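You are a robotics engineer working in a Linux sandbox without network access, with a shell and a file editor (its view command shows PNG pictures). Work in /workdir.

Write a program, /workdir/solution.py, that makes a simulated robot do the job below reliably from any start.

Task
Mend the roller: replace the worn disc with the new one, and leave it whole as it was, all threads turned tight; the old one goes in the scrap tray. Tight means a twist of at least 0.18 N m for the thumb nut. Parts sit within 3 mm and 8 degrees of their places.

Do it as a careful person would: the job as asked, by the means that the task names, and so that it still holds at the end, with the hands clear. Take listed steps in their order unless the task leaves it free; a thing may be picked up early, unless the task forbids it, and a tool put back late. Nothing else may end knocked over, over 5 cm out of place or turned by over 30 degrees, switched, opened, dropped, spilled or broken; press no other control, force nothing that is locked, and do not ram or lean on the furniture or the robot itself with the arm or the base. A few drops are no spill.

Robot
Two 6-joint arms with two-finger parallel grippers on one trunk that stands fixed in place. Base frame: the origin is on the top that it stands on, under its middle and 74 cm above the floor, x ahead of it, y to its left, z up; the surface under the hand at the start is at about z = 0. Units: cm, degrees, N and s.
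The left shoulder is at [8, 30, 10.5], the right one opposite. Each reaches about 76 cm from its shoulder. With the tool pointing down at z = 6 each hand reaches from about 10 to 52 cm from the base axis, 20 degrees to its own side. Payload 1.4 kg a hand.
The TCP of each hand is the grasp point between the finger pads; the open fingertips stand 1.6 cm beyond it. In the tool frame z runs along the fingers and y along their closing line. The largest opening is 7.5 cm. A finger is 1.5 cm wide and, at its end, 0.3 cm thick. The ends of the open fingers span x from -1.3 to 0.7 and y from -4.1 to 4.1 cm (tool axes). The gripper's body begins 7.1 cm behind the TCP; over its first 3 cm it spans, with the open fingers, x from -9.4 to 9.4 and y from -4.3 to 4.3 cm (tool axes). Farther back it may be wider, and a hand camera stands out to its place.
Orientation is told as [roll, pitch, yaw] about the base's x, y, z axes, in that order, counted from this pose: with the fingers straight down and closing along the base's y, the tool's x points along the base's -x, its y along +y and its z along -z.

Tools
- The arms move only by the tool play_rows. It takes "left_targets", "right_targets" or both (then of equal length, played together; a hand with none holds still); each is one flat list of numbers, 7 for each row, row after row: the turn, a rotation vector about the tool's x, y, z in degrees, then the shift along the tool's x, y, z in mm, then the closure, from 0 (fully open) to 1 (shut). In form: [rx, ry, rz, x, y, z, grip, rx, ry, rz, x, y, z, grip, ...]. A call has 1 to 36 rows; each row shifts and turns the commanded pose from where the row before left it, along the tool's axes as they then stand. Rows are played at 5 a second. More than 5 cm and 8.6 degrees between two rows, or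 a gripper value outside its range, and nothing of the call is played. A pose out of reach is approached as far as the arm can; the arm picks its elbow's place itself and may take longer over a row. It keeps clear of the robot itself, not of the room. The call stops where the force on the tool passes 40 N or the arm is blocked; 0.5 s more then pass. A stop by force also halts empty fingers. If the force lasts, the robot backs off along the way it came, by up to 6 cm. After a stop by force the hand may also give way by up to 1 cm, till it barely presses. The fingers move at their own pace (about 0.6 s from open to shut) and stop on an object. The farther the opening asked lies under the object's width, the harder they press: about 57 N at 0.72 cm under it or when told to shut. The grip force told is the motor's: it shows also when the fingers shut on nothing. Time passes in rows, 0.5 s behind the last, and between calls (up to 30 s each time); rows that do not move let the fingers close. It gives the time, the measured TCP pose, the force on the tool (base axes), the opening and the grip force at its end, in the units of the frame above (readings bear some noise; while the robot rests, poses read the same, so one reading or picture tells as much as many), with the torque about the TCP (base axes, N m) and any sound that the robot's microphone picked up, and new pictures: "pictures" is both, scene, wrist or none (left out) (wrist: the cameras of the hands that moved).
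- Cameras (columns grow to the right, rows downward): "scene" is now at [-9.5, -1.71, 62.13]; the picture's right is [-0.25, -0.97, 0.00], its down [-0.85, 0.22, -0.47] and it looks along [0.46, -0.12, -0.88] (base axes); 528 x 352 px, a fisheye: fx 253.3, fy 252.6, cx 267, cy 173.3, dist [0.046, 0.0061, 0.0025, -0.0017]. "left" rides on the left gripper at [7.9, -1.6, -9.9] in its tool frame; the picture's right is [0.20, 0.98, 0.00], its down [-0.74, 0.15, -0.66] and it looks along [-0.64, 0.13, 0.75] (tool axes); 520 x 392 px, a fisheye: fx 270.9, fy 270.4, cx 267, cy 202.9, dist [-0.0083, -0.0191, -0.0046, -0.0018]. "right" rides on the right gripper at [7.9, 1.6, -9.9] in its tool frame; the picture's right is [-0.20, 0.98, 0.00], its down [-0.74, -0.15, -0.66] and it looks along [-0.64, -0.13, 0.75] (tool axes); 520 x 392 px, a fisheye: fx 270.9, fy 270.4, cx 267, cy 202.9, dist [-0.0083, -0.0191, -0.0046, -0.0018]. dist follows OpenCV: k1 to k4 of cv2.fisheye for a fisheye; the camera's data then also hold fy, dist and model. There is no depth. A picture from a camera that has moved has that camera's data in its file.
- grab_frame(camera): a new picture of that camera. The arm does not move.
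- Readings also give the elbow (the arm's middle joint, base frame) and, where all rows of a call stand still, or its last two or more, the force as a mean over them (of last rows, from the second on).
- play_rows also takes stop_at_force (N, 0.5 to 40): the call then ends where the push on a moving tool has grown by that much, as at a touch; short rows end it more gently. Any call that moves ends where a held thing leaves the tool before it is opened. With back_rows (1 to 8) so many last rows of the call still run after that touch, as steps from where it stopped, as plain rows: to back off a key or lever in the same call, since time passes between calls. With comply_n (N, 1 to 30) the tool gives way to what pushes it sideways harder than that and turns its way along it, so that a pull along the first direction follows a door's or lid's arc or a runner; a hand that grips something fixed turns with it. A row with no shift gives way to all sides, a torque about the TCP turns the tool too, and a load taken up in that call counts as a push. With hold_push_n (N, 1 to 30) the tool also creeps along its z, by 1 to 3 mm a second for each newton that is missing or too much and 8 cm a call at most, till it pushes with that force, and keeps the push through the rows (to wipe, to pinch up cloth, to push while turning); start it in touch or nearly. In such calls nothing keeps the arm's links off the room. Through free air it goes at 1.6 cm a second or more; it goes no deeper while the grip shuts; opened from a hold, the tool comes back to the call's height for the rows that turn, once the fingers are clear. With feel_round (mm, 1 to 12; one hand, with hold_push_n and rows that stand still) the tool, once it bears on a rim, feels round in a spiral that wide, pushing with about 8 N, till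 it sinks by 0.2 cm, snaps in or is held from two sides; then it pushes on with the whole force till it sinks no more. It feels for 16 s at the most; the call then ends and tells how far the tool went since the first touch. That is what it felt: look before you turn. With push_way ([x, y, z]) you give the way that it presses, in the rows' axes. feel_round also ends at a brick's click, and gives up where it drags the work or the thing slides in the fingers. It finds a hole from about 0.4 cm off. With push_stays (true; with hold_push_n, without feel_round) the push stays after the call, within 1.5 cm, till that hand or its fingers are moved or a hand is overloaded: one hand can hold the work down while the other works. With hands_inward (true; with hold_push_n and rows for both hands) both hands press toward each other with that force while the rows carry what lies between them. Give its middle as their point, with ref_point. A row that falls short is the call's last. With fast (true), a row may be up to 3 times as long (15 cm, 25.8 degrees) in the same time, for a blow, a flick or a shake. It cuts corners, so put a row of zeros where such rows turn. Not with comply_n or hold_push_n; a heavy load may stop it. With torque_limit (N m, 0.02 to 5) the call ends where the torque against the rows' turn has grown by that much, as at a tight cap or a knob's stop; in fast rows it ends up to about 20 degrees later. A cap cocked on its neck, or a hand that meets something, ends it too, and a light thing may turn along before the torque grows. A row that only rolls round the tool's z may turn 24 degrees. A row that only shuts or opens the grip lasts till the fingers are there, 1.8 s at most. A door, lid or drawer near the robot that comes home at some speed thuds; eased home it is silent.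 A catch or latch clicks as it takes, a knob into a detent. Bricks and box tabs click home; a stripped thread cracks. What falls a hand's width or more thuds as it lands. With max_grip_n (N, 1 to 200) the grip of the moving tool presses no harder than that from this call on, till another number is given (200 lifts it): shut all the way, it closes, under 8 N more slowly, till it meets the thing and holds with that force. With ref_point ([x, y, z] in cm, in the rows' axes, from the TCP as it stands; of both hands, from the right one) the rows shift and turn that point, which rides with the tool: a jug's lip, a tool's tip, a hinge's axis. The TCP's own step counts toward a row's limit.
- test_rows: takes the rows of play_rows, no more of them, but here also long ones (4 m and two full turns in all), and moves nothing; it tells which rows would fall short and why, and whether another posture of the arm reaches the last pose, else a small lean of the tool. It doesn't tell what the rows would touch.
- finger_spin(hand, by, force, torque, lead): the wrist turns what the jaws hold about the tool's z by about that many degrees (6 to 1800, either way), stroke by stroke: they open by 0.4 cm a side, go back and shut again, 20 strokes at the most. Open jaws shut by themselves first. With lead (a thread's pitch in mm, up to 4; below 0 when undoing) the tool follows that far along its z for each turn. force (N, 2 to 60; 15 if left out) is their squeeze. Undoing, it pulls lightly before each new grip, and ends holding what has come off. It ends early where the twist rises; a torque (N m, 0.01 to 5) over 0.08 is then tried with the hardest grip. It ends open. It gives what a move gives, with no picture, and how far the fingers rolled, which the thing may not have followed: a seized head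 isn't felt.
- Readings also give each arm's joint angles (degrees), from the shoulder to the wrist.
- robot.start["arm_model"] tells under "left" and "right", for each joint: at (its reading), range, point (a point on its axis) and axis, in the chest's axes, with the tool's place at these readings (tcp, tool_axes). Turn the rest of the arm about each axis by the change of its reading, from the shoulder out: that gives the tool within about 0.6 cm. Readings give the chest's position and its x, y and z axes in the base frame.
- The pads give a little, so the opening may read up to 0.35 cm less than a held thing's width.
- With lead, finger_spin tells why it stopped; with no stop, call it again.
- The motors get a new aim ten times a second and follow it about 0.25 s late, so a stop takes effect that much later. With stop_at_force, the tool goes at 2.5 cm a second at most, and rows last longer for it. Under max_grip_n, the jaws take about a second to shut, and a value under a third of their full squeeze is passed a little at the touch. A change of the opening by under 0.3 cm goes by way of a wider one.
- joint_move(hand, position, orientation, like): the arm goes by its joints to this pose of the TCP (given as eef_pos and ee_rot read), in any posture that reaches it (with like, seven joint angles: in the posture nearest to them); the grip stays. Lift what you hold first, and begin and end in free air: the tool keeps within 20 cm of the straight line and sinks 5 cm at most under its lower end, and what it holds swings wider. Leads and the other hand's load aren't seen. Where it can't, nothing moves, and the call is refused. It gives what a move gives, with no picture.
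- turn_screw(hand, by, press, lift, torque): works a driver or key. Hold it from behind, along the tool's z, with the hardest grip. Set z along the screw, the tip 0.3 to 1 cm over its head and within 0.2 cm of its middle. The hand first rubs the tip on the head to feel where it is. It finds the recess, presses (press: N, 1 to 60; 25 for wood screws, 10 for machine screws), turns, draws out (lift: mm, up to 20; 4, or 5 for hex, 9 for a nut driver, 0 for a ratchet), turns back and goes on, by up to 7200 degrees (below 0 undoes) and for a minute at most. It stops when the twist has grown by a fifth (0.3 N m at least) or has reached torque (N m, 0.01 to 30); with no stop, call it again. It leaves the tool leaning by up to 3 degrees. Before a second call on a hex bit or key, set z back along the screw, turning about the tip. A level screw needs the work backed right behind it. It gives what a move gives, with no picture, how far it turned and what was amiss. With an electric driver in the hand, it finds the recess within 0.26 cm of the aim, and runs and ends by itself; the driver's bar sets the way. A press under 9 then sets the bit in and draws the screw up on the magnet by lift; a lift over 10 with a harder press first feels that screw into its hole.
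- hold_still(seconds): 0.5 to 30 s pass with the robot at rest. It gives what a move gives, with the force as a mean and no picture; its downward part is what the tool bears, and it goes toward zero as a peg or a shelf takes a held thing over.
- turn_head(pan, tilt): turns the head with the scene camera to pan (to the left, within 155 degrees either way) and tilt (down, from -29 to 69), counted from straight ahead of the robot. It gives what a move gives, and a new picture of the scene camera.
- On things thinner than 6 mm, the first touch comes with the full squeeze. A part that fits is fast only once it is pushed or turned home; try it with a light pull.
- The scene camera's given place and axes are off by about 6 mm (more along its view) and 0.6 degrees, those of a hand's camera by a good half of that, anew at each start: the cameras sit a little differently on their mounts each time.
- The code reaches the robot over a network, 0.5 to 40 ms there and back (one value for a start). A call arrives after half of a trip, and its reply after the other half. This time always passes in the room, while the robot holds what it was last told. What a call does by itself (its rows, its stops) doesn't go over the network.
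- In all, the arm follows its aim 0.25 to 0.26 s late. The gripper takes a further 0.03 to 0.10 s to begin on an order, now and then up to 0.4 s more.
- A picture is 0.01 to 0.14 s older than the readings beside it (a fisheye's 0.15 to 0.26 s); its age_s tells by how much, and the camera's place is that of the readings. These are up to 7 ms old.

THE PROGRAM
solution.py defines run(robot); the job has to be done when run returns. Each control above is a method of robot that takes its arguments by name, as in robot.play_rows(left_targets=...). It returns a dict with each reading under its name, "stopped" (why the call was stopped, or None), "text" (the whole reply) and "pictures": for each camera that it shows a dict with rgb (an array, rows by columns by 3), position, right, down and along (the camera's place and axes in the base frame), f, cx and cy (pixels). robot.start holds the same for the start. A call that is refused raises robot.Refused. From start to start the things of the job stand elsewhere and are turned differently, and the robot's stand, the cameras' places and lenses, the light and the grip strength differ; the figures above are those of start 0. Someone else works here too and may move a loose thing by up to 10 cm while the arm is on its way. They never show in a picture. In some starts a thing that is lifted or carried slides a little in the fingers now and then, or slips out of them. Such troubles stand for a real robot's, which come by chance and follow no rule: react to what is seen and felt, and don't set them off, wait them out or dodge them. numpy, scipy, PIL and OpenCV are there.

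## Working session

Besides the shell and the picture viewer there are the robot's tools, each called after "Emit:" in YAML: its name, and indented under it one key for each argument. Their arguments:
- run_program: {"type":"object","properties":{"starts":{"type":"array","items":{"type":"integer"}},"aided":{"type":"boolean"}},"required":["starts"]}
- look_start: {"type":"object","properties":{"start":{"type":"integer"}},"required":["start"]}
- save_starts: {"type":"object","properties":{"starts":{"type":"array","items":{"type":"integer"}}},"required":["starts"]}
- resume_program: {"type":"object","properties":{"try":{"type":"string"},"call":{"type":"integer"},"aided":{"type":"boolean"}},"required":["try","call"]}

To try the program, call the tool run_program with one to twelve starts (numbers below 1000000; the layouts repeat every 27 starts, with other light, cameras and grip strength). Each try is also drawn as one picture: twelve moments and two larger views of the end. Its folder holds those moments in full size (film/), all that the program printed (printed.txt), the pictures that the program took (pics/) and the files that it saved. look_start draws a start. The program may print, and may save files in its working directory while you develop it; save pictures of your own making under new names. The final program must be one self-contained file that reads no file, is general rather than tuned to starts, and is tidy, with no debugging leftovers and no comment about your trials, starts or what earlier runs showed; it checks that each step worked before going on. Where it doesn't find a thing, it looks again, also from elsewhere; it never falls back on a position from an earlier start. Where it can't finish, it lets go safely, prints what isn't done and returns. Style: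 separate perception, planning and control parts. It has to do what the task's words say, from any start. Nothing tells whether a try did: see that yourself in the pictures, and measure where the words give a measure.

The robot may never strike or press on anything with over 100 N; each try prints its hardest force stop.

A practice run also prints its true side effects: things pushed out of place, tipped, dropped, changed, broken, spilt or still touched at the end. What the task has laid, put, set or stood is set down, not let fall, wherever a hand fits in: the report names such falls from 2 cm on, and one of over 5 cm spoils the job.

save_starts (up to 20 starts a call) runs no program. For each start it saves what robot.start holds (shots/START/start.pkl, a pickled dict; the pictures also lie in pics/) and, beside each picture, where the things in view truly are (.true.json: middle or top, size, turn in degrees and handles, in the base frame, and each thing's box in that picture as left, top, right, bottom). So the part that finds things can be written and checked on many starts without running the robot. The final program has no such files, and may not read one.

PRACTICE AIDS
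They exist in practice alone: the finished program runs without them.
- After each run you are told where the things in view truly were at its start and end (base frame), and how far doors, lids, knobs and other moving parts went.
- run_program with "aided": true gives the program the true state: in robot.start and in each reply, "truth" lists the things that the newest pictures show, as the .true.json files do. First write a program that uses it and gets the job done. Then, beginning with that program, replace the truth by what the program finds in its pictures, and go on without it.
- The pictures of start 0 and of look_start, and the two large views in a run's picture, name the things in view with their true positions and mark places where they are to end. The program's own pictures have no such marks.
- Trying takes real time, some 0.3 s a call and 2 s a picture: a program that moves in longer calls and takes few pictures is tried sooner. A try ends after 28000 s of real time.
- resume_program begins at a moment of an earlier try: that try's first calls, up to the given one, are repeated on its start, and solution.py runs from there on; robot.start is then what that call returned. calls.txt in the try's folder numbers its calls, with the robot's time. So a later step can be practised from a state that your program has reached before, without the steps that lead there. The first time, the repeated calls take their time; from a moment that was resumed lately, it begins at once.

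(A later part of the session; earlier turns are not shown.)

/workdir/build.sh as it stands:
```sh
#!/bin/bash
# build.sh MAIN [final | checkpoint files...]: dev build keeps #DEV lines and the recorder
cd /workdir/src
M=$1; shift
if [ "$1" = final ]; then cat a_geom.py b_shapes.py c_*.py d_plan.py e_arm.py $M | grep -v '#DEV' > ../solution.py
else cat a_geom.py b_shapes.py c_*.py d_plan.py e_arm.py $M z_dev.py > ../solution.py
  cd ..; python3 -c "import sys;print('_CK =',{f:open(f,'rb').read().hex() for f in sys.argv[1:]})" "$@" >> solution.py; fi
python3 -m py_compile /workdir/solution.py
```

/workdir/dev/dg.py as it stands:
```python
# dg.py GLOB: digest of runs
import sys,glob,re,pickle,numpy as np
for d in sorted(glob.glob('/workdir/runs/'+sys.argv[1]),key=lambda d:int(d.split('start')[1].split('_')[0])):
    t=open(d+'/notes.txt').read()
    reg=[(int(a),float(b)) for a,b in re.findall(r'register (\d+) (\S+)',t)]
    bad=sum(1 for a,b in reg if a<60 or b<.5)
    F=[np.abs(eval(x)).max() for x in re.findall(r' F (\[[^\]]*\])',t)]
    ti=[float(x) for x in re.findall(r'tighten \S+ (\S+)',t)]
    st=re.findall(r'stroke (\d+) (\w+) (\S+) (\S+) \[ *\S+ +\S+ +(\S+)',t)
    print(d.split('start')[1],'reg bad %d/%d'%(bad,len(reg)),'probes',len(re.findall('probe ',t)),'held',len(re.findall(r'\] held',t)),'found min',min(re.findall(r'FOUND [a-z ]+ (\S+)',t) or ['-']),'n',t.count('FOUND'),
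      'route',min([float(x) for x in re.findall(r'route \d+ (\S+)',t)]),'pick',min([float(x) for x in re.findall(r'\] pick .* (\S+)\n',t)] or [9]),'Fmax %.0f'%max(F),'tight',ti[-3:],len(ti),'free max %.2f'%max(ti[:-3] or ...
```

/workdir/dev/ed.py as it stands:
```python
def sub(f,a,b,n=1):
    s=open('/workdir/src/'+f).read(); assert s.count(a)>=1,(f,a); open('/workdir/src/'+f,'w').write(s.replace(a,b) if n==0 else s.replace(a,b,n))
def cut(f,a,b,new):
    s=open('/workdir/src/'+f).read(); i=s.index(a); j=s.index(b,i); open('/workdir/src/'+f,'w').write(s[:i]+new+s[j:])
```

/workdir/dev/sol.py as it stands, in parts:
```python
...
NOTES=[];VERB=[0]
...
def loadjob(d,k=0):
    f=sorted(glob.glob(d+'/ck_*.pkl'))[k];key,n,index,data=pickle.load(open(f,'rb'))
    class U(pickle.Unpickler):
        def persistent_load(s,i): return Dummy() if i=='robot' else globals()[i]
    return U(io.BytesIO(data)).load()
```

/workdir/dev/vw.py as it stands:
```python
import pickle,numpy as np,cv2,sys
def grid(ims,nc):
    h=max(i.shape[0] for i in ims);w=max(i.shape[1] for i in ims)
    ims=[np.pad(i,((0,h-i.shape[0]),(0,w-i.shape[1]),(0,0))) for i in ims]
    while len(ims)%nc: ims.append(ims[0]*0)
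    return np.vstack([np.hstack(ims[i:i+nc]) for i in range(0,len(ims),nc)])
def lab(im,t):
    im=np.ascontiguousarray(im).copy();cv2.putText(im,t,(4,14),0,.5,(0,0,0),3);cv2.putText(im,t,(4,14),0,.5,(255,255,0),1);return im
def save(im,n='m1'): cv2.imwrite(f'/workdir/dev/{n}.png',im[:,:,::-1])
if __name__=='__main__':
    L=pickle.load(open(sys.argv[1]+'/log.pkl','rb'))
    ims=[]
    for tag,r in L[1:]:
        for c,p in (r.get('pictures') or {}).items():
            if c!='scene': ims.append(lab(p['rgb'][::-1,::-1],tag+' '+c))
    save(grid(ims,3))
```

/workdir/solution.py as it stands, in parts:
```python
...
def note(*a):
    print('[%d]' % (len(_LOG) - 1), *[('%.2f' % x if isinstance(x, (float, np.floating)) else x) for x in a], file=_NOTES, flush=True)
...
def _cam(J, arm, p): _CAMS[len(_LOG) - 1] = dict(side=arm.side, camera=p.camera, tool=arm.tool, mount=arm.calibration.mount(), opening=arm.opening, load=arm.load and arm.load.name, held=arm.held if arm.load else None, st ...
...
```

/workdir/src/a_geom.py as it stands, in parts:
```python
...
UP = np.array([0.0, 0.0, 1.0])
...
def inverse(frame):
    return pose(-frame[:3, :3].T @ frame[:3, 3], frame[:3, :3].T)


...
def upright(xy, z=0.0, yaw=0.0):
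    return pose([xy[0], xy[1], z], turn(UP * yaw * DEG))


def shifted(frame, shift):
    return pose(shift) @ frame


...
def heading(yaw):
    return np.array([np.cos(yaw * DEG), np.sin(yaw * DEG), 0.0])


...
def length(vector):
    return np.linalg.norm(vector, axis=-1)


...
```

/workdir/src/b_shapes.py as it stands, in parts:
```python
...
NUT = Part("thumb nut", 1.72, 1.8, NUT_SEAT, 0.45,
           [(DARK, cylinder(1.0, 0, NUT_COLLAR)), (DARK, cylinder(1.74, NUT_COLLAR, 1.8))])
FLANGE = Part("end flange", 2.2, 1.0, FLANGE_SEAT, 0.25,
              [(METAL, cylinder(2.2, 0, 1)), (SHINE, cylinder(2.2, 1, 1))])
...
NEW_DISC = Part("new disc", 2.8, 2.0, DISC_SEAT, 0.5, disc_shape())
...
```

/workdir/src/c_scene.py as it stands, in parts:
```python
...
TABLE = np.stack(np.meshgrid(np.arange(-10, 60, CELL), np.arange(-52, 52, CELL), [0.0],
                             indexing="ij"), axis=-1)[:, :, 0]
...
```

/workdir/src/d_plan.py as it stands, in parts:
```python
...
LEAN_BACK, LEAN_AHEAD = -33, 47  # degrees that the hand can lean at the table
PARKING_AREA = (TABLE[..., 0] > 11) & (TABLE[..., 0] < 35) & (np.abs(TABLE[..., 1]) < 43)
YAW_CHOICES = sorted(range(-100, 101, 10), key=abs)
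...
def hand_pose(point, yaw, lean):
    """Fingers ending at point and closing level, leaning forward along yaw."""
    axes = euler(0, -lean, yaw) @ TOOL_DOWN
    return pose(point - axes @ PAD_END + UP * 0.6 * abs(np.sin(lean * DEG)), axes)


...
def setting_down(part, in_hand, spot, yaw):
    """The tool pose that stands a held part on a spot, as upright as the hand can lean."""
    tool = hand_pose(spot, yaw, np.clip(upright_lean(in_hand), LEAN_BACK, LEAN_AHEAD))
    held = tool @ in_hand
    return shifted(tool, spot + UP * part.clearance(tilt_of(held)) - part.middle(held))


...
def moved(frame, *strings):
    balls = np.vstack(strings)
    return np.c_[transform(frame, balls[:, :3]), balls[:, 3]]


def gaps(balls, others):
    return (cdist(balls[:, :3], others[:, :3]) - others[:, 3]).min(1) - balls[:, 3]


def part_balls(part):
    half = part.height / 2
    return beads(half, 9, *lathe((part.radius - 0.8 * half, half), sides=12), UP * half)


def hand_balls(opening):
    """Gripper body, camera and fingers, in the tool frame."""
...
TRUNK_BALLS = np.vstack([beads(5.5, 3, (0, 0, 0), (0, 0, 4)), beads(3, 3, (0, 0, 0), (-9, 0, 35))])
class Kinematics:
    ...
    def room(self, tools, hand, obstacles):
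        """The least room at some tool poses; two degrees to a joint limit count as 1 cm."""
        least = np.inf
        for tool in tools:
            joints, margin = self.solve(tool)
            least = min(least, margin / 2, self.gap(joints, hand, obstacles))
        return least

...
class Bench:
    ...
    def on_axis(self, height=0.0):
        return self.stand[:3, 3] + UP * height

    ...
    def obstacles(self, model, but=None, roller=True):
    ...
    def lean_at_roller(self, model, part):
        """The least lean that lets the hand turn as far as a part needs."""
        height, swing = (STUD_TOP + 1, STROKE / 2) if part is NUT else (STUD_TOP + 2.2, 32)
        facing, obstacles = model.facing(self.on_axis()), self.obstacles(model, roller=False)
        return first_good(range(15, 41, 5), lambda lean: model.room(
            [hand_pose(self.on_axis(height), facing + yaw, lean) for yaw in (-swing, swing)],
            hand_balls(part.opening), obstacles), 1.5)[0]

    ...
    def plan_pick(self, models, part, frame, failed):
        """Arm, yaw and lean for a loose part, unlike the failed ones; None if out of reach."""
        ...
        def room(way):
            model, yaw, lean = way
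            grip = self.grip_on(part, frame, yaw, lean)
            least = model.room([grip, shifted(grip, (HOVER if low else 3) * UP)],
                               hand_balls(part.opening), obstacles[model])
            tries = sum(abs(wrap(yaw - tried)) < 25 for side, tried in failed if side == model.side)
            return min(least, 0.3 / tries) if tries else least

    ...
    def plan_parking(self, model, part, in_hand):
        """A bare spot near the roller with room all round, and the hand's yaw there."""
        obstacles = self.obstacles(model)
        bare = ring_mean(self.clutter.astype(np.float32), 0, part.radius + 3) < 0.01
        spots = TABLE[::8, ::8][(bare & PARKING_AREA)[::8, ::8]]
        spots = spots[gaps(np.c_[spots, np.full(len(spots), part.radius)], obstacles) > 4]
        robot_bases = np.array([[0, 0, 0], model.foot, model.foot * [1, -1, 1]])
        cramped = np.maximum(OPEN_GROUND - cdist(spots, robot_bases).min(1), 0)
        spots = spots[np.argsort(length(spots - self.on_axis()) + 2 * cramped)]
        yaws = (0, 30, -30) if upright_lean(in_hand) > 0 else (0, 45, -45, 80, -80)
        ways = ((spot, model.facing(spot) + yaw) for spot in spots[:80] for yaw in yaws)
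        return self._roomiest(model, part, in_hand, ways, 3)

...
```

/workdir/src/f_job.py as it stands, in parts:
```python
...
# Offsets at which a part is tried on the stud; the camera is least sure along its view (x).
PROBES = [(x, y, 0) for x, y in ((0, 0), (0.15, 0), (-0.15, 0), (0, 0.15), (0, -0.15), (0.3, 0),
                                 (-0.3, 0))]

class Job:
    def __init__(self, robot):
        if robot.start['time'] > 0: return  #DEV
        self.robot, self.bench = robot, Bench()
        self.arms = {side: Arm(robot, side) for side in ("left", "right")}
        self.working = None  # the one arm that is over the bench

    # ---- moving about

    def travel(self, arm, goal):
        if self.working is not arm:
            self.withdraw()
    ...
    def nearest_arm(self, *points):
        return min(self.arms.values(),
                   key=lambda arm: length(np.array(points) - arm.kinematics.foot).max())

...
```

```bash
cd /workdir/dev && cat > t_park2.py <<'E'
import sol
from sol import *
X=float(sys.argv[1]);sol.PARKING_AREA=(TABLE[...,0]>11)&(TABLE[...,0]<X)&(np.abs(TABLE[...,1])<43)
R=[];S=[];seen=set();rng=np.random.default_rng(0)
for d in sorted(glob.glob('/workdir/runs/02[678]_*')):
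    s=int(d.split('start')[1])%27
    if s in seen: continue
    seen.add(s);J=loadjob(d,0);b=J.bench;arm=J.nearest_arm(b.on_axis());m=arm.model;models=[a.model for a in J.arms.values()]
    for part in (NUT,FLANGE):
        b.mounted.pop(part);ih=inverse(hand_pose(part.tip_height*UP,0,b.lean_at_roller(m,part)))
        w=b.plan_parking(m,part,ih);b.lying[part]=upright(w[0]);S.append((length(w[0]-b.on_axis()),m.room([setting_down(part,ih,w[0]+l*UP,w[1]) for l in (0,7)],hand_balls(2*part.radius+1),b.obstacles(m,but=part))))
    del b.lying[NEW_DISC]
    for part in (FLANGE,NUT):
        f0=b.lying[part];ra=b.resting_arms;b.resting_arms={};obs=b.obstacles(m,but=part)[len(TRUNK_BALLS):];b.resting_arms=ra
        for a in range(0,360,24):
            f=shifted(f0,heading(a)*rng.uniform(5,10))
            if gaps(moved(f,part_balls(part)),obs).min()<.5: continue
            b.lying[part]=f;NOTES.clear();b.plan_pick(models,part,f,[]);R.append(([n for n in NOTES if n[0]=='pick'][-1][-1],length(f[:2,3])))
        del b.lying[part]
R=np.array(R);S=np.array(S);print(X,len(R),[(t,int((R[:,0]<t).sum())) for t in (-1.3,0,.5,1)],'trunk',(R[:,1]<8).sum(),'dist',S[:,0].mean(),'rooms',np.sort(S[:,1])[:5])
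E
(python3 t_park2.py 31 & python3 t_park2.py 35; wait); python3 t_park2.py 33
```

```text
31.0 617 [(-1.3, 0), (0, 2), (0.5, 9), (1, 34)] trunk 13 dist 16.586106177527295 rooms [2.03 2.85 2.98 3.02 3.02]
35.0 586 [(-1.3, 0), (0, 1), (0.5, 12), (1, 44)] trunk 10 dist 16.11537895617884 rooms [2.03 2.98 3.   3.   3.01]
33.0 605 [(-1.3, 0), (0, 1), (0.5, 8), (1, 37)] trunk 13 dist 16.294223946244127 rooms [2.03 2.98 3.01 3.02 3.02]
```

```bash
cd /workdir/dev && python3 - <<'E'
from ed import *
sub('d_plan.py','(TABLE[..., 0] < 35)','(TABLE[..., 0] < 31)')
sub('d_plan.py','"""A bare spot near the roller with room all round, and the hand\'s yaw there."""','"""A bare spot in the open near the roller, and the hand\'s yaw there."""')
E
cd .. && ./build.sh f_job.py
```

```text
(no output)
```

Emit:
run_program:
  starts: [135,136,137,138,139,140,142,143,144,152,153,155]
  aided: true

```text
start 135: the program ran to its end; ended at 567 s after 435 calls; force stops 0; side effects: none; picture: runs/029_start135/film.png
truly, at the start (base frame, cm): disc middle [26.0, 3.0, 6.0], turned -90.0 degrees; disc middle [26.0, 3.0, 8.8], turned -90.0 degrees; disc middle [15.9, -19.4, 1.0], turned 29.0 degrees; end flange middle [26.0, 3.0, 13.1], turned -90.0 degrees; thumb nut middle [26.0, 3.0, 14.5], turned -90.0 degrees; worn disc middle [26.0, 3.0, 11.6], turned -90.0 degrees; roll scrap top [21.2, 24.8, 0.4], turned -111.0 degrees; scrap tray middle [21.2, 24.8, 1.8], turned -111.0 degrees; roller leaflet middle [47.8, 12.3, 13.3], turned -91.0 degrees
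truly, at the end (base frame, cm): disc middle [26.0, 3.0, 6.0], turned -90.0 degrees; disc middle [26.0, 3.0, 8.8], turned -90.0 degrees; disc middle [26.0, 3.0, 11.6], turned -30.0 degrees; end flange middle [26.1, 3.1, 13.1], turned -45.0 degrees; thumb nut middle [26.0, 3.0, 14.5], turned -164.0 degrees; worn disc middle [21.4, 25.1, 1.4], turned -159.0 degrees; roll scrap top [21.2, 24.8, 0.4], turned -111.0 degrees; scrap tray middle [21.2, 24.8, 1.8], turned -111.0 degrees; roller leaflet middle [47.8, 12.3, 13.3], turned -91.0 degrees
The roller is mended, its nut is tight, and the worn disc is in the scrap tray.

start 136: the program ran to its end; ended at 551 s after 395 calls; force stops 0; side effects: none; picture: runs/029_start136/film.png
truly, at the start (base frame, cm): disc middle [26.0, 8.0, 6.0], turned -90.0 degrees; nylon spacer middle [26.0, 8.0, 7.4], turned -90.0 degrees; disc middle [26.0, 8.0, 8.8], turned -90.0 degrees; nylon spacer middle [26.0, 8.0, 10.2], turned -90.0 degrees; disc middle [18.9, -4.1, 1.0], turned 155.0 degrees; end flange middle [26.0, 8.0, 13.1], turned -90.0 degrees; thumb nut middle [26.0, 8.0, 14.5], turned -90.0 degrees; worn disc middle [26.0, 8.0, 11.6], turned -90.0 degrees; roll scrap top [25.6, 27.2, 0.4], turned -73.0 degrees; scrap tray middle [25.6, 27.2, 1.8], turned -73.0 degrees; roller leaflet middle [47.7, 8.6, 13.3], turned -86.0 degrees
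truly, at the end (base frame, cm): disc middle [26.0, 8.0, 6.0], turned -90.0 degrees; disc middle [26.0, 8.0, 8.8], turned -90.0 degrees; disc middle [26.0, 8.0, 11.6], turned 150.0 degrees; end flange middle [26.0, 8.1, 13.1], turned -115.0 degrees; thumb nut middle [26.0, 8.0, 14.5], turned -149.0 degrees; worn disc middle [25.5, 27.4, 1.4], turned -9.0 degrees; roll scrap top [25.6, 27.2, 0.4], turned -73.0 degrees; scrap tray middle [25.6, 27.2, 1.8], turned -73.0 degrees; roller leaflet middle [47.7, 8.6, 13.3], turned -86.0 degrees
The roller is mended, its nut is tight, and the worn disc is in the scrap tray.

start 137: the program ran to its end; ended at 529 s after 387 calls; force stops 0; side effects: none; picture: runs/029_start137/film.png
truly, at the start (base frame, cm): disc middle [31.0, -2.0, 6.0], turned -90.0 degrees; disc middle [31.0, -2.0, 8.8], turned -90.0 degrees; disc middle [33.5, -19.4, 1.0], turned -134.0 degrees; end flange middle [31.0, -2.0, 13.1], turned -90.0 degrees; thumb nut middle [31.0, -2.0, 14.5], turned -90.0 degrees; worn disc middle [31.0, -2.0, 11.6], turned -90.0 degrees; roll scrap top [28.1, 21.7, 0.4], turned -71.0 degrees; scrap tray middle [28.1, 21.7, 1.8], turned -71.0 degrees; roller leaflet middle [50.5, -2.8, 13.3], turned -92.0 degrees
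truly, at the end (base frame, cm): disc middle [31.0, -2.0, 6.0], turned -90.0 degrees; disc middle [31.0, -2.0, 8.8], turned -90.0 degrees; disc middle [31.0, -2.0, 11.6], turned -89.0 degrees; end flange middle [31.1, -2.0, 13.1], turned -101.0 degrees; thumb nut middle [31.0, -2.0, 14.5], turned 161.0 degrees; worn disc middle [28.0, 21.9, 1.4], turned -41.0 degrees; roll scrap top [28.1, 21.7, 0.4], turned -71.0 degrees; scrap tray middle [28.1, 21.7, 1.8], turned -71.0 degrees
The roller is mended, its nut is tight, and the worn disc is in the scrap tray.

start 138: the program ran to its end; ended at 590 s after 427 calls; force stops 0; side effects: none; picture: runs/029_start138/film.png
truly, at the start (base frame, cm): disc middle [26.0, -12.0, 6.0], turned -90.0 degrees; nylon spacer middle [26.0, -12.0, 7.4], turned -90.0 degrees; disc middle [26.0, -12.0, 8.8], turned -90.0 degrees; nylon spacer middle [26.0, -12.0, 10.2], turned -90.0 degrees; disc middle [21.0, -36.0, 1.0], turned -34.0 degrees; end flange middle [26.0, -12.0, 13.1], turned -90.0 degrees; thumb nut middle [26.0, -12.0, 14.5], turned -90.0 degrees; worn disc middle [26.0, -12.0, 11.6], turned -90.0 degrees; roll scrap top [14.4, 2.0, 0.4], turned -85.0 degrees; roller leaflet middle [44.6, -20.3, 13.3], turned -91.0 degrees; scrap tray middle [14.4, 2.0, 1.8], turned -85.0 degrees
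truly, at the end (base frame, cm): disc middle [26.0, -12.0, 6.0], turned -90.0 degrees; nylon spacer middle [26.0, -12.0, 7.4], turned -90.0 degrees; disc middle [26.0, -12.0, 8.8], turned -90.0 degrees; nylon spacer middle [26.0, -12.0, 10.2], turned -90.0 degrees; disc middle [26.0, -12.0, 11.6], turned -30.0 degrees; end flange middle [26.0, -12.1, 13.1], turned -86.0 degrees; thumb nut middle [26.0, -12.0, 14.5], turned 157.0 degrees; worn disc middle [14.3, 2.1, 1.4], turned 16.0 degrees; roll scrap top [14.4, 2.0, 0.4], turned -85.0 degrees; roller leaflet middle [44.6, -20.3, 13.3], turned -91.0 degrees; scrap tray middle [14.4, 2.0, 1.8], turned -85.0 degrees
the end flange slipped out of the fingers
the end flange slipped out of the fingers
The roller is mended, its nut is tight, and the worn disc is in the scrap tray.

start 139: the program ran to its end; ended at 560 s after 412 calls; force stops 0; side effects: none; picture: runs/029_start139/film.png
truly, at the start (base frame, cm): disc middle [31.0, -7.0, 6.0], turned -90.0 degrees; nylon spacer middle [31.0, -7.0, 7.4], turned -90.0 degrees; disc middle [31.0, -7.0, 8.8], turned -90.0 degrees; disc middle [26.8, -21.1, 1.0], turned -1.0 degrees; end flange middle [31.0, -7.0, 13.1], turned -90.0 degrees; thumb nut middle [31.0, -7.0, 14.5], turned -90.0 degrees; worn disc middle [31.0, -7.0, 11.6], turned -90.0 degrees; roll scrap top [19.0, 4.1, 0.4], turned -56.0 degrees; roller leaflet middle [54.9, -6.9, 13.3], turned -89.0 degrees; scrap tray middle [19.0, 4.1, 1.8], turned -56.0 degrees
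truly, at the end (base frame, cm): disc middle [31.0, -7.0, 6.0], turned -90.0 degrees; nylon spacer middle [31.0, -7.0, 7.4], turned -90.0 degrees; disc middle [31.0, -7.0, 8.8], turned -90.0 degrees; nylon spacer middle [31.0, -7.0, 10.2], turned -90.0 degrees; disc middle [31.0, -7.0, 11.6], turned 30.0 degrees; end flange middle [31.0, -7.0, 13.1], turned -58.0 degrees; thumb nut middle [31.0, -7.0, 14.5], turned 180.0 degrees; worn disc middle [19.1, 4.2, 1.4], turned -81.0 degrees; roll scrap top [19.0, 4.1, 0.4], turned -56.0 degrees; scrap tray middle [19.0, 4.1, 1.8], turned -56.0 degrees
The roller is mended, its nut is tight, and the worn disc is in the scrap tray.

start 140: the program ran to its end; ended at 534 s after 385 calls; force stops 0; side effects: none; picture: runs/029_start140/film.png
truly, at the start (base frame, cm): disc middle [21.0, -2.0, 6.0], turned -90.0 degrees; disc middle [21.0, -2.0, 8.8], turned -90.0 degrees; disc middle [23.7, -17.7, 1.0], turned 155.0 degrees; end flange middle [21.0, -2.0, 13.1], turned -90.0 degrees; thumb nut middle [21.0, -2.0, 14.5], turned -90.0 degrees; worn disc middle [21.0, -2.0, 11.6], turned -90.0 degrees; roll scrap top [17.0, 12.1, 0.4], turned -69.0 degrees; roller leaflet middle [42.7, -3.2, 13.3], turned -88.0 degrees; scrap tray middle [17.0, 12.1, 1.8], turned -69.0 degrees
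truly, at the end (base frame, cm): disc middle [21.0, -2.0, 6.0], turned -90.0 degrees; nylon spacer middle [21.0, -2.0, 7.4], turned -90.0 degrees; disc middle [21.0, -2.0, 8.8], turned -90.0 degrees; nylon spacer middle [21.0, -2.0, 10.2], turned -90.0 degrees; disc middle [21.0, -2.0, 11.6], turned -150.0 degrees; end flange middle [21.0, -1.9, 13.1], turned -39.0 degrees; thumb nut middle [21.0, -2.0, 14.5], turned 176.0 degrees; worn disc middle [17.1, 12.2, 1.4], turned -29.0 degrees; roll scrap top [17.0, 12.1, 0.4], turned -69.0 degrees; scrap tray middle [17.0, 12.1, 1.8], turned -69.0 degrees; roller leaflet middle [42.7, -3.2, 13.3], turned -88.0 degrees
The roller is mended, its nut is tight, and the worn disc is in the scrap tray.

start 142: the program ran to its end; ended at 530 s after 384 calls; force stops 0; side effects: none; picture: runs/029_start142/film.png
truly, at the start (base frame, cm): disc middle [26.0, -7.0, 6.0], turned -90.0 degrees; nylon spacer middle [26.0, -7.0, 7.4], turned -90.0 degrees; disc middle [26.0, -7.0, 8.8], turned -90.0 degrees; disc middle [25.2, -19.1, 1.0], turned -52.0 degrees; end flange middle [26.0, -7.0, 13.1], turned -90.0 degrees; thumb nut middle [26.0, -7.0, 14.5], turned -90.0 degrees; worn disc middle [26.0, -7.0, 11.6], turned -90.0 degrees; roll scrap top [19.1, 7.0, 0.4], turned -58.0 degrees; roller leaflet middle [47.6, -13.7, 13.3], turned -83.0 degrees; scrap tray middle [19.1, 7.0, 1.8], turned -58.0 degrees
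truly, at the end (base frame, cm): disc middle [26.0, -7.0, 6.0], turned -90.0 degrees; disc middle [26.0, -7.0, 8.8], turned -90.0 degrees; nylon spacer middle [26.0, -7.0, 10.2], turned -90.0 degrees; disc middle [26.0, -7.0, 11.6], turned -90.0 degrees; end flange middle [26.0, -7.0, 13.1], turned -90.0 degrees; thumb nut middle [26.0, -7.0, 14.5], turned -155.0 degrees; worn disc middle [19.1, 7.0, 1.4], turned -80.0 degrees; roll scrap top [19.1, 7.0, 0.4], turned -58.0 degrees; roller leaflet middle [47.6, -13.7, 13.3], turned -83.0 degrees; scrap tray middle [19.1, 7.0, 1.8], turned -58.0 degrees
The roller is mended, its nut is tight, and the worn disc is in the scrap tray.

start 143: the program ran to its end; ended at 525 s after 392 calls; force stops 0; side effects: none; picture: runs/029_start143/film.png
truly, at the start (base frame, cm): disc middle [21.0, 3.0, 6.0], turned -90.0 degrees; disc middle [21.0, 3.0, 8.8], turned -90.0 degrees; disc middle [26.0, -13.7, 1.0], turned 114.0 degrees; end flange middle [21.0, 3.0, 13.1], turned -90.0 degrees; thumb nut middle [21.0, 3.0, 14.5], turned -90.0 degrees; worn disc middle [21.0, 3.0, 11.6], turned -90.0 degrees; roll scrap top [26.0, 29.7, 0.4], turned -88.0 degrees; scrap tray middle [26.0, 29.7, 1.8], turned -88.0 degrees; roller leaflet middle [42.8, -3.4, 13.3], turned -90.0 degrees
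truly, at the end (base frame, cm): disc middle [21.0, 3.0, 6.0], turned -90.0 degrees; disc middle [21.0, 3.0, 8.8], turned -90.0 degrees; disc middle [21.0, 3.0, 11.6], turned 150.0 degrees; end flange middle [21.0, 3.0, 13.1], turned -19.0 degrees; thumb nut middle [21.0, 3.0, 14.5], turned 154.0 degrees; worn disc middle [25.9, 29.9, 1.4], turned 10.0 degrees; roll scrap top [26.1, 29.7, 0.4], turned -88.0 degrees; scrap tray middle [26.1, 29.7, 1.8], turned -88.0 degrees; roller leaflet middle [42.8, -3.4, 13.3], turned -90.0 degrees
The roller is mended, its nut is tight, and the worn disc is in the scrap tray.

start 144: the program ran to its end; ended at 539 s after 380 calls; force stops 0; side effects: none; picture: runs/029_start144/film.png
truly, at the start (base frame, cm): disc middle [21.0, -2.0, 6.0], turned -90.0 degrees; disc middle [21.0, -2.0, 8.8], turned -90.0 degrees; disc middle [29.3, -19.7, 1.0], turned -137.0 degrees; end flange middle [21.0, -2.0, 13.1], turned -90.0 degrees; thumb nut middle [21.0, -2.0, 14.5], turned -90.0 degrees; worn disc middle [21.0, -2.0, 11.6], turned -90.0 degrees; roll scrap top [26.0, 18.8, 0.4], turned -101.0 degrees; scrap tray middle [26.0, 18.8, 1.8], turned -101.0 degrees; roller leaflet middle [46.0, -3.5, 13.3], turned -88.0 degrees
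truly, at the end (base frame, cm): disc middle [21.0, -2.0, 6.0], turned -90.0 degrees; nylon spacer middle [21.0, -2.0, 7.4], turned -90.0 degrees; disc middle [21.0, -2.0, 8.8], turned -90.0 degrees; nylon spacer middle [21.0, -2.0, 10.2], turned -90.0 degrees; disc middle [21.0, -2.0, 11.6], turned -90.0 degrees; end flange middle [21.0, -2.0, 13.1], turned -39.0 degrees; thumb nut middle [21.0, -2.0, 14.5], turned -158.0 degrees; worn disc middle [26.4, 18.9, 1.4], turned -46.0 degrees; roll scrap top [26.0, 18.8, 0.4], turned -101.0 degrees; scrap tray middle [26.0, 18.8, 1.8], turned -101.0 degrees
The roller is mended, its nut is tight, and the worn disc is in the scrap tray.

start 152: the program ran to its end; ended at 572 s after 385 calls; force stops 0; side effects: none; picture: runs/029_start152/film.png
truly, at the start (base frame, cm): disc middle [26.0, -2.0, 6.0], turned -90.0 degrees; disc middle [26.0, -2.0, 8.8], turned -90.0 degrees; disc middle [28.1, -22.7, 1.0], turned 170.0 degrees; end flange middle [26.0, -2.0, 13.1], turned -90.0 degrees; thumb nut middle [26.0, -2.0, 14.5], turned -90.0 degrees; worn disc middle [26.0, -2.0, 11.6], turned -90.0 degrees; roll scrap top [22.7, 17.1, 0.4], turned -83.0 degrees; scrap tray middle [22.7, 17.1, 1.8], turned -83.0 degrees; roller leaflet middle [44.7, 0.3, 13.3], turned -87.0 degrees
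truly, at the end (base frame, cm): disc middle [26.0, -2.0, 6.0], turned -90.0 degrees; disc middle [26.0, -2.0, 8.8], turned -90.0 degrees; nylon spacer middle [26.0, -2.0, 10.2], turned -90.0 degrees; disc middle [26.0, -2.0, 11.6], turned 150.0 degrees; end flange middle [26.1, -2.0, 13.1], turned -53.0 degrees; thumb nut middle [26.0, -2.0, 14.5], turned -161.0 degrees; worn disc middle [22.7, 17.2, 1.4], turned -41.0 degrees; roll scrap top [22.7, 17.1, 0.4], turned -83.0 degrees; scrap tray middle [22.7, 17.1, 1.8], turned -83.0 degrees
The roller is mended, its nut is tight, and the worn disc is in the scrap tray.

start 153: the program ran to its end; ended at 553 s after 390 calls; force stops 0; side effects: none; picture: runs/029_start153/film.png
truly, at the start (base frame, cm): disc middle [21.0, -7.0, 6.0], turned -90.0 degrees; disc middle [21.0, -7.0, 8.8], turned -90.0 degrees; disc middle [25.4, -18.9, 1.0], turned 62.0 degrees; end flange middle [21.0, -7.0, 13.1], turned -90.0 degrees; thumb nut middle [21.0, -7.0, 14.5], turned -90.0 degrees; worn disc middle [21.0, -7.0, 11.6], turned -90.0 degrees; roll scrap top [21.2, 10.4, 0.4], turned -72.0 degrees; roller leaflet middle [43.9, -5.9, 13.3], turned -85.0 degrees; scrap tray middle [21.2, 10.4, 1.8], turned -72.0 degrees
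truly, at the end (base frame, cm): disc middle [21.0, -7.0, 6.0], turned -90.0 degrees; nylon spacer middle [21.0, -7.0, 7.4], turned -90.0 degrees; disc middle [21.0, -7.0, 8.8], turned -90.0 degrees; nylon spacer middle [21.0, -7.0, 10.2], turned -90.0 degrees; disc middle [21.0, -7.0, 11.6], turned 150.0 degrees; end flange middle [21.0, -6.9, 13.1], turned -60.0 degrees; thumb nut middle [21.0, -7.0, 14.5], turned 178.0 degrees; worn disc middle [21.2, 10.4, 1.4], turned -23.0 degrees; roll scrap top [21.2, 10.4, 0.4], turned -72.0 degrees; scrap tray middle [21.2, 10.4, 1.8], turned -72.0 degrees; roller leaflet middle [43.9, -5.9, 13.3], turned -85.0 degrees
The roller is mended, its nut is tight, and the worn disc is in the scrap tray.

start 155: the program ran to its end; ended at 547 s after 395 calls; force stops 0; side effects: none; picture: runs/029_start155/film.png
truly, at the start (base frame, cm): disc middle [26.0, -12.0, 6.0], turned -90.0 degrees; nylon spacer middle [26.0, -12.0, 7.4], turned -90.0 degrees; disc middle [26.0, -12.0, 8.8], turned -90.0 degrees; nylon spacer middle [26.0, -12.0, 10.2], turned -90.0 degrees; disc middle [25.8, -39.2, 1.0], turned 61.0 degrees; end flange middle [26.0, -12.0, 13.1], turned -90.0 degrees; thumb nut middle [26.0, -12.0, 14.5], turned -90.0 degrees; worn disc middle [26.0, -12.0, 11.6], turned -90.0 degrees; roll scrap top [18.4, 6.2, 0.4], turned -119.0 degrees; roller leaflet middle [48.2, -12.0, 13.3], turned -92.0 degrees; scrap tray middle [18.4, 6.2, 1.8], turned -119.0 degrees
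truly, at the end (base frame, cm): disc middle [26.0, -12.0, 6.0], turned -90.0 degrees; nylon spacer middle [26.0, -12.0, 7.4], turned -90.0 degrees; disc middle [26.0, -12.0, 8.8], turned -90.0 degrees; nylon spacer middle [26.0, -12.0, 10.2], turned -90.0 degrees; disc middle [26.0, -12.0, 11.6], turned 90.0 degrees; end flange middle [26.0, -11.9, 13.1], turned -16.0 degrees; thumb nut middle [26.0, -12.0, 14.5], turned 144.0 degrees; worn disc middle [18.7, 6.5, 1.4], turned -10.0 degrees; roll scrap top [18.4, 6.2, 0.4], turned -119.0 degrees; scrap tray middle [18.4, 6.2, 1.8], turned -119.0 degrees; roller leaflet middle [48.2, -12.0, 13.3], turned -92.0 degrees
the new disc slipped out of the fingers
The roller is mended, its nut is tight, and the worn disc is in the scrap tray.
```

```bash
cd /workdir && python3 dev/dg.py '029_*' | cut -c1-175; for r in 135 139; do grep "\] held\|probe\|TRUTH \(disc\|end\|thumb\).* 1[67]\.[0-9]\]" runs/029_start$r/notes.txt | sed 's/  */ /g' | cut -c1-100; done; grep -h "probe" runs/02[26789]_*/notes.txt | awk '{$1="";v=$NF;$NF=""; k=$0 (v<14.7?"in":"miss"); c[k]++} END{for(k in c) print k, c[k]}' | sort
```

```text
135 reg bad 5/44 probes 5 held 5 found min 0.75 n 15 route 0.06 pick 2.51 Fmax 9 tight [0.03, 0.3, 0.47] 38 free max 0.10 ('16', '-43.33') zmin 13.52 stops 0 set()
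136 reg bad 5/40 probes 3 held 3 found min 0.78 n 13 route 0.13 pick 2.18 Fmax 8 tight [0.02, 0.26, 0.5] 44 free max 0.07 ('16', '-61.58') zmin 13.72 stops 0 set()
137 reg bad 0/38 probes 3 held 3 found min 0.69 n 12 route 0.09 pick 2.04 Fmax 8 tight [0.06, 0.2, 0.69] 37 free max 0.08 ('16', '-39.15') zmin 13.34 stops 0 set()
138 reg bad 13/50 probes 3 held 3 found min 0.89 n 18 route -1.46 pick 1.59 Fmax 9 tight [-0.01, 0.38, 0.67] 41 free max 0.09 ('16', '-50.32') zmin 13.52 stops 1 set()
139 reg bad 5/40 probes 5 held 5 found min 0.65 n 12 route 0.07 pick 2.19 Fmax 9 tight [0.42, 0.31, 0.46] 46 free max 0.10 ('16', '-66.54') zmin 13.42 stops 0 set()
140 reg bad 10/38 probes 3 held 3 found min 0.67 n 12 route 0.05 pick 2.18 Fmax 9 tight [0.05, 0.42, 0.79] 39 free max 0.07 ('16', '-44.21') zmin 13.49 stops 0 set()
142 reg bad 1/38 probes 3 held 3 found min 0.84 n 12 route 0.01 pick 2.61 Fmax 9 tight [0.03, 0.1, 0.49] 41 free max 0.08 ('16', '-51.62') zmin 13.61 stops 1 set()
143 reg bad 2/38 probes 3 held 3 found min 0.79 n 12 route 0.0 pick 2.12 Fmax 9 tight [0.09, 0.42, 0.63] 43 free max 0.07 ('16', '-56.87') zmin 13.51 stops 0 set()
144 reg bad 8/38 probes 3 held 3 found min 0.76 n 12 route 0.0 pick 2.0 Fmax 10 tight [0.06, 0.22, 0.6] 39 free max 0.09 ('16', '-45.38') zmin 13.61 stops 0 set()
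152 reg bad 5/38 probes 3 held 3 found min 0.54 n 12 route 0.03 pick 2.04 Fmax 9 tight [0.03, 0.32, 0.68] 41 free max 0.08 ('16', '-50.29') zmin 13.62 stops 0 set()
153 reg bad 10/40 probes 3 held 3 found min 0.70 n 12 route 0.05 pick 2.33 Fmax 10 tight [0.02, 0.31, 0.5] 42 free max 0.07 ('16', '-54.63') zmin 13.44 stops 0 set()
155 reg bad 4/44 probes 3 held 3 found min 0.82 n 15 route 0.09 pick 2.03 Fmax 9 tight [0.01, 0.11, 0.56] 40 free max 0.07 ('16', '-48.40') zmin 13.31 stops 1 {'thud'}
[199] TRUTH disc [25.8, 3.1, 17.3] -29.00 0
[199] held [ 25.15 2.67 16.36 -0.51 -0.25 -59.9 ] off axis [-0.17 0.1 16.37]
[207] probe (0, 0, 0) 14.50
[239] TRUTH end flange [25.8, 3.1, 16.8] -44.00 0
[239] held [25.09 2.67 16.38 -0.01 0.49 41.66] off axis [-0.23 0.09 16.38]
[247] probe (0, 0, 0) 14.42
[273] TRUTH thumb nut [26.1, 3.1, 17.5] -108.00 0
[273] held [25.33 2.62 16.61 -0.06 -0.24 85.96] off axis [ 0.01 0.05 16.61]
[283] probe (0, 0, 0) 14.80
[286] TRUTH thumb nut [26.0, 3.0, 17.4] -108.00 0
[286] held [25.24 2.49 16.49 0.01 -0.12 85.99] off axis [-0.08 -0.08 16.49]
[299] probe (0.15, 0, 0) 14.97
[302] TRUTH thumb nut [26.0, 3.2, 17.2] -108.00 1
[302] held [25.29 2.65 16.24 0.14 0.26 86.14] off axis [-0.03 0.07 16.24]
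[310] probe (-0.15, 0, 0) 14.53
[174] TRUTH disc [31.1, -7.1, 17.4] 30.00 0
[174] held [30.85 -7.36 16.47 0.02 0.04 60.22] off axis [ 0.1 -0.12 16.47]
[181] probe (0, 0, 0) 14.50
[215] TRUTH end flange [31.0, -7.0, 16.4] -58.00 2
[215] held [30.75 -7.32 15.96 -1.99 -0.49 31.03] off axis [-0. -0.07 15.96]
[223] probe (0, 0, 0) 14.48
[249] TRUTH thumb nut [31.1, -7.1, 17.3] -121.00 1
[249] held [30.76 -7.3 16.53 0.07 -0.29 78.35] off axis [ 0.01 -0.06 16.53]
[256] probe (0, 0, 0) 14.94
[259] TRUTH thumb nut [31.0, -7.1, 17.3] -120.00 0
[259] held [30.66 -7.27 16.48 -0.1 -0.01 78.41] off axis [-0.1 -0.02 16.48]
[271] probe (0.15, 0, 0) 15.02
[274] TRUTH thumb nut [31.0, -7.1, 17.3] -120.00 1
[274] held [30.67 -7.26 16.45 -0.01 -0.14 78.49] off axis [-0.08 -0.01 16.45]
[285] probe (-0.15, 0, 0) 14.44
 probe (-0.15, 0, 0) in 7
 probe (0, 0, 0) in 168
 probe (0, 0, 0) miss 7
 probe (0.15, 0, 0) miss 7
```

```bash
cd /workdir/dev && python3 - <<'E'
from ed import *
cut('f_job.py','PROBES = ','\n\n\nclass Job','''PROBES = [(x, y, 0) for x, y in ((0, 0), (-0.15, 0), (0.15, 0), (0, -0.15), (0, 0.15), (-0.3, 0),
                                 (0.3, 0))]''')
E
cd .. && ./build.sh f_job.py final && awk 'length>100{print FNR": "$0}' solution.py; grep -c "note(\|DEV\|_cam(\|checkpoint\|open(" solution.py; md5sum solution.py; cp solution.py solution_030.py
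```

```text
0
b4101f6156bb1fe34e4704655a64969b  solution.py
```

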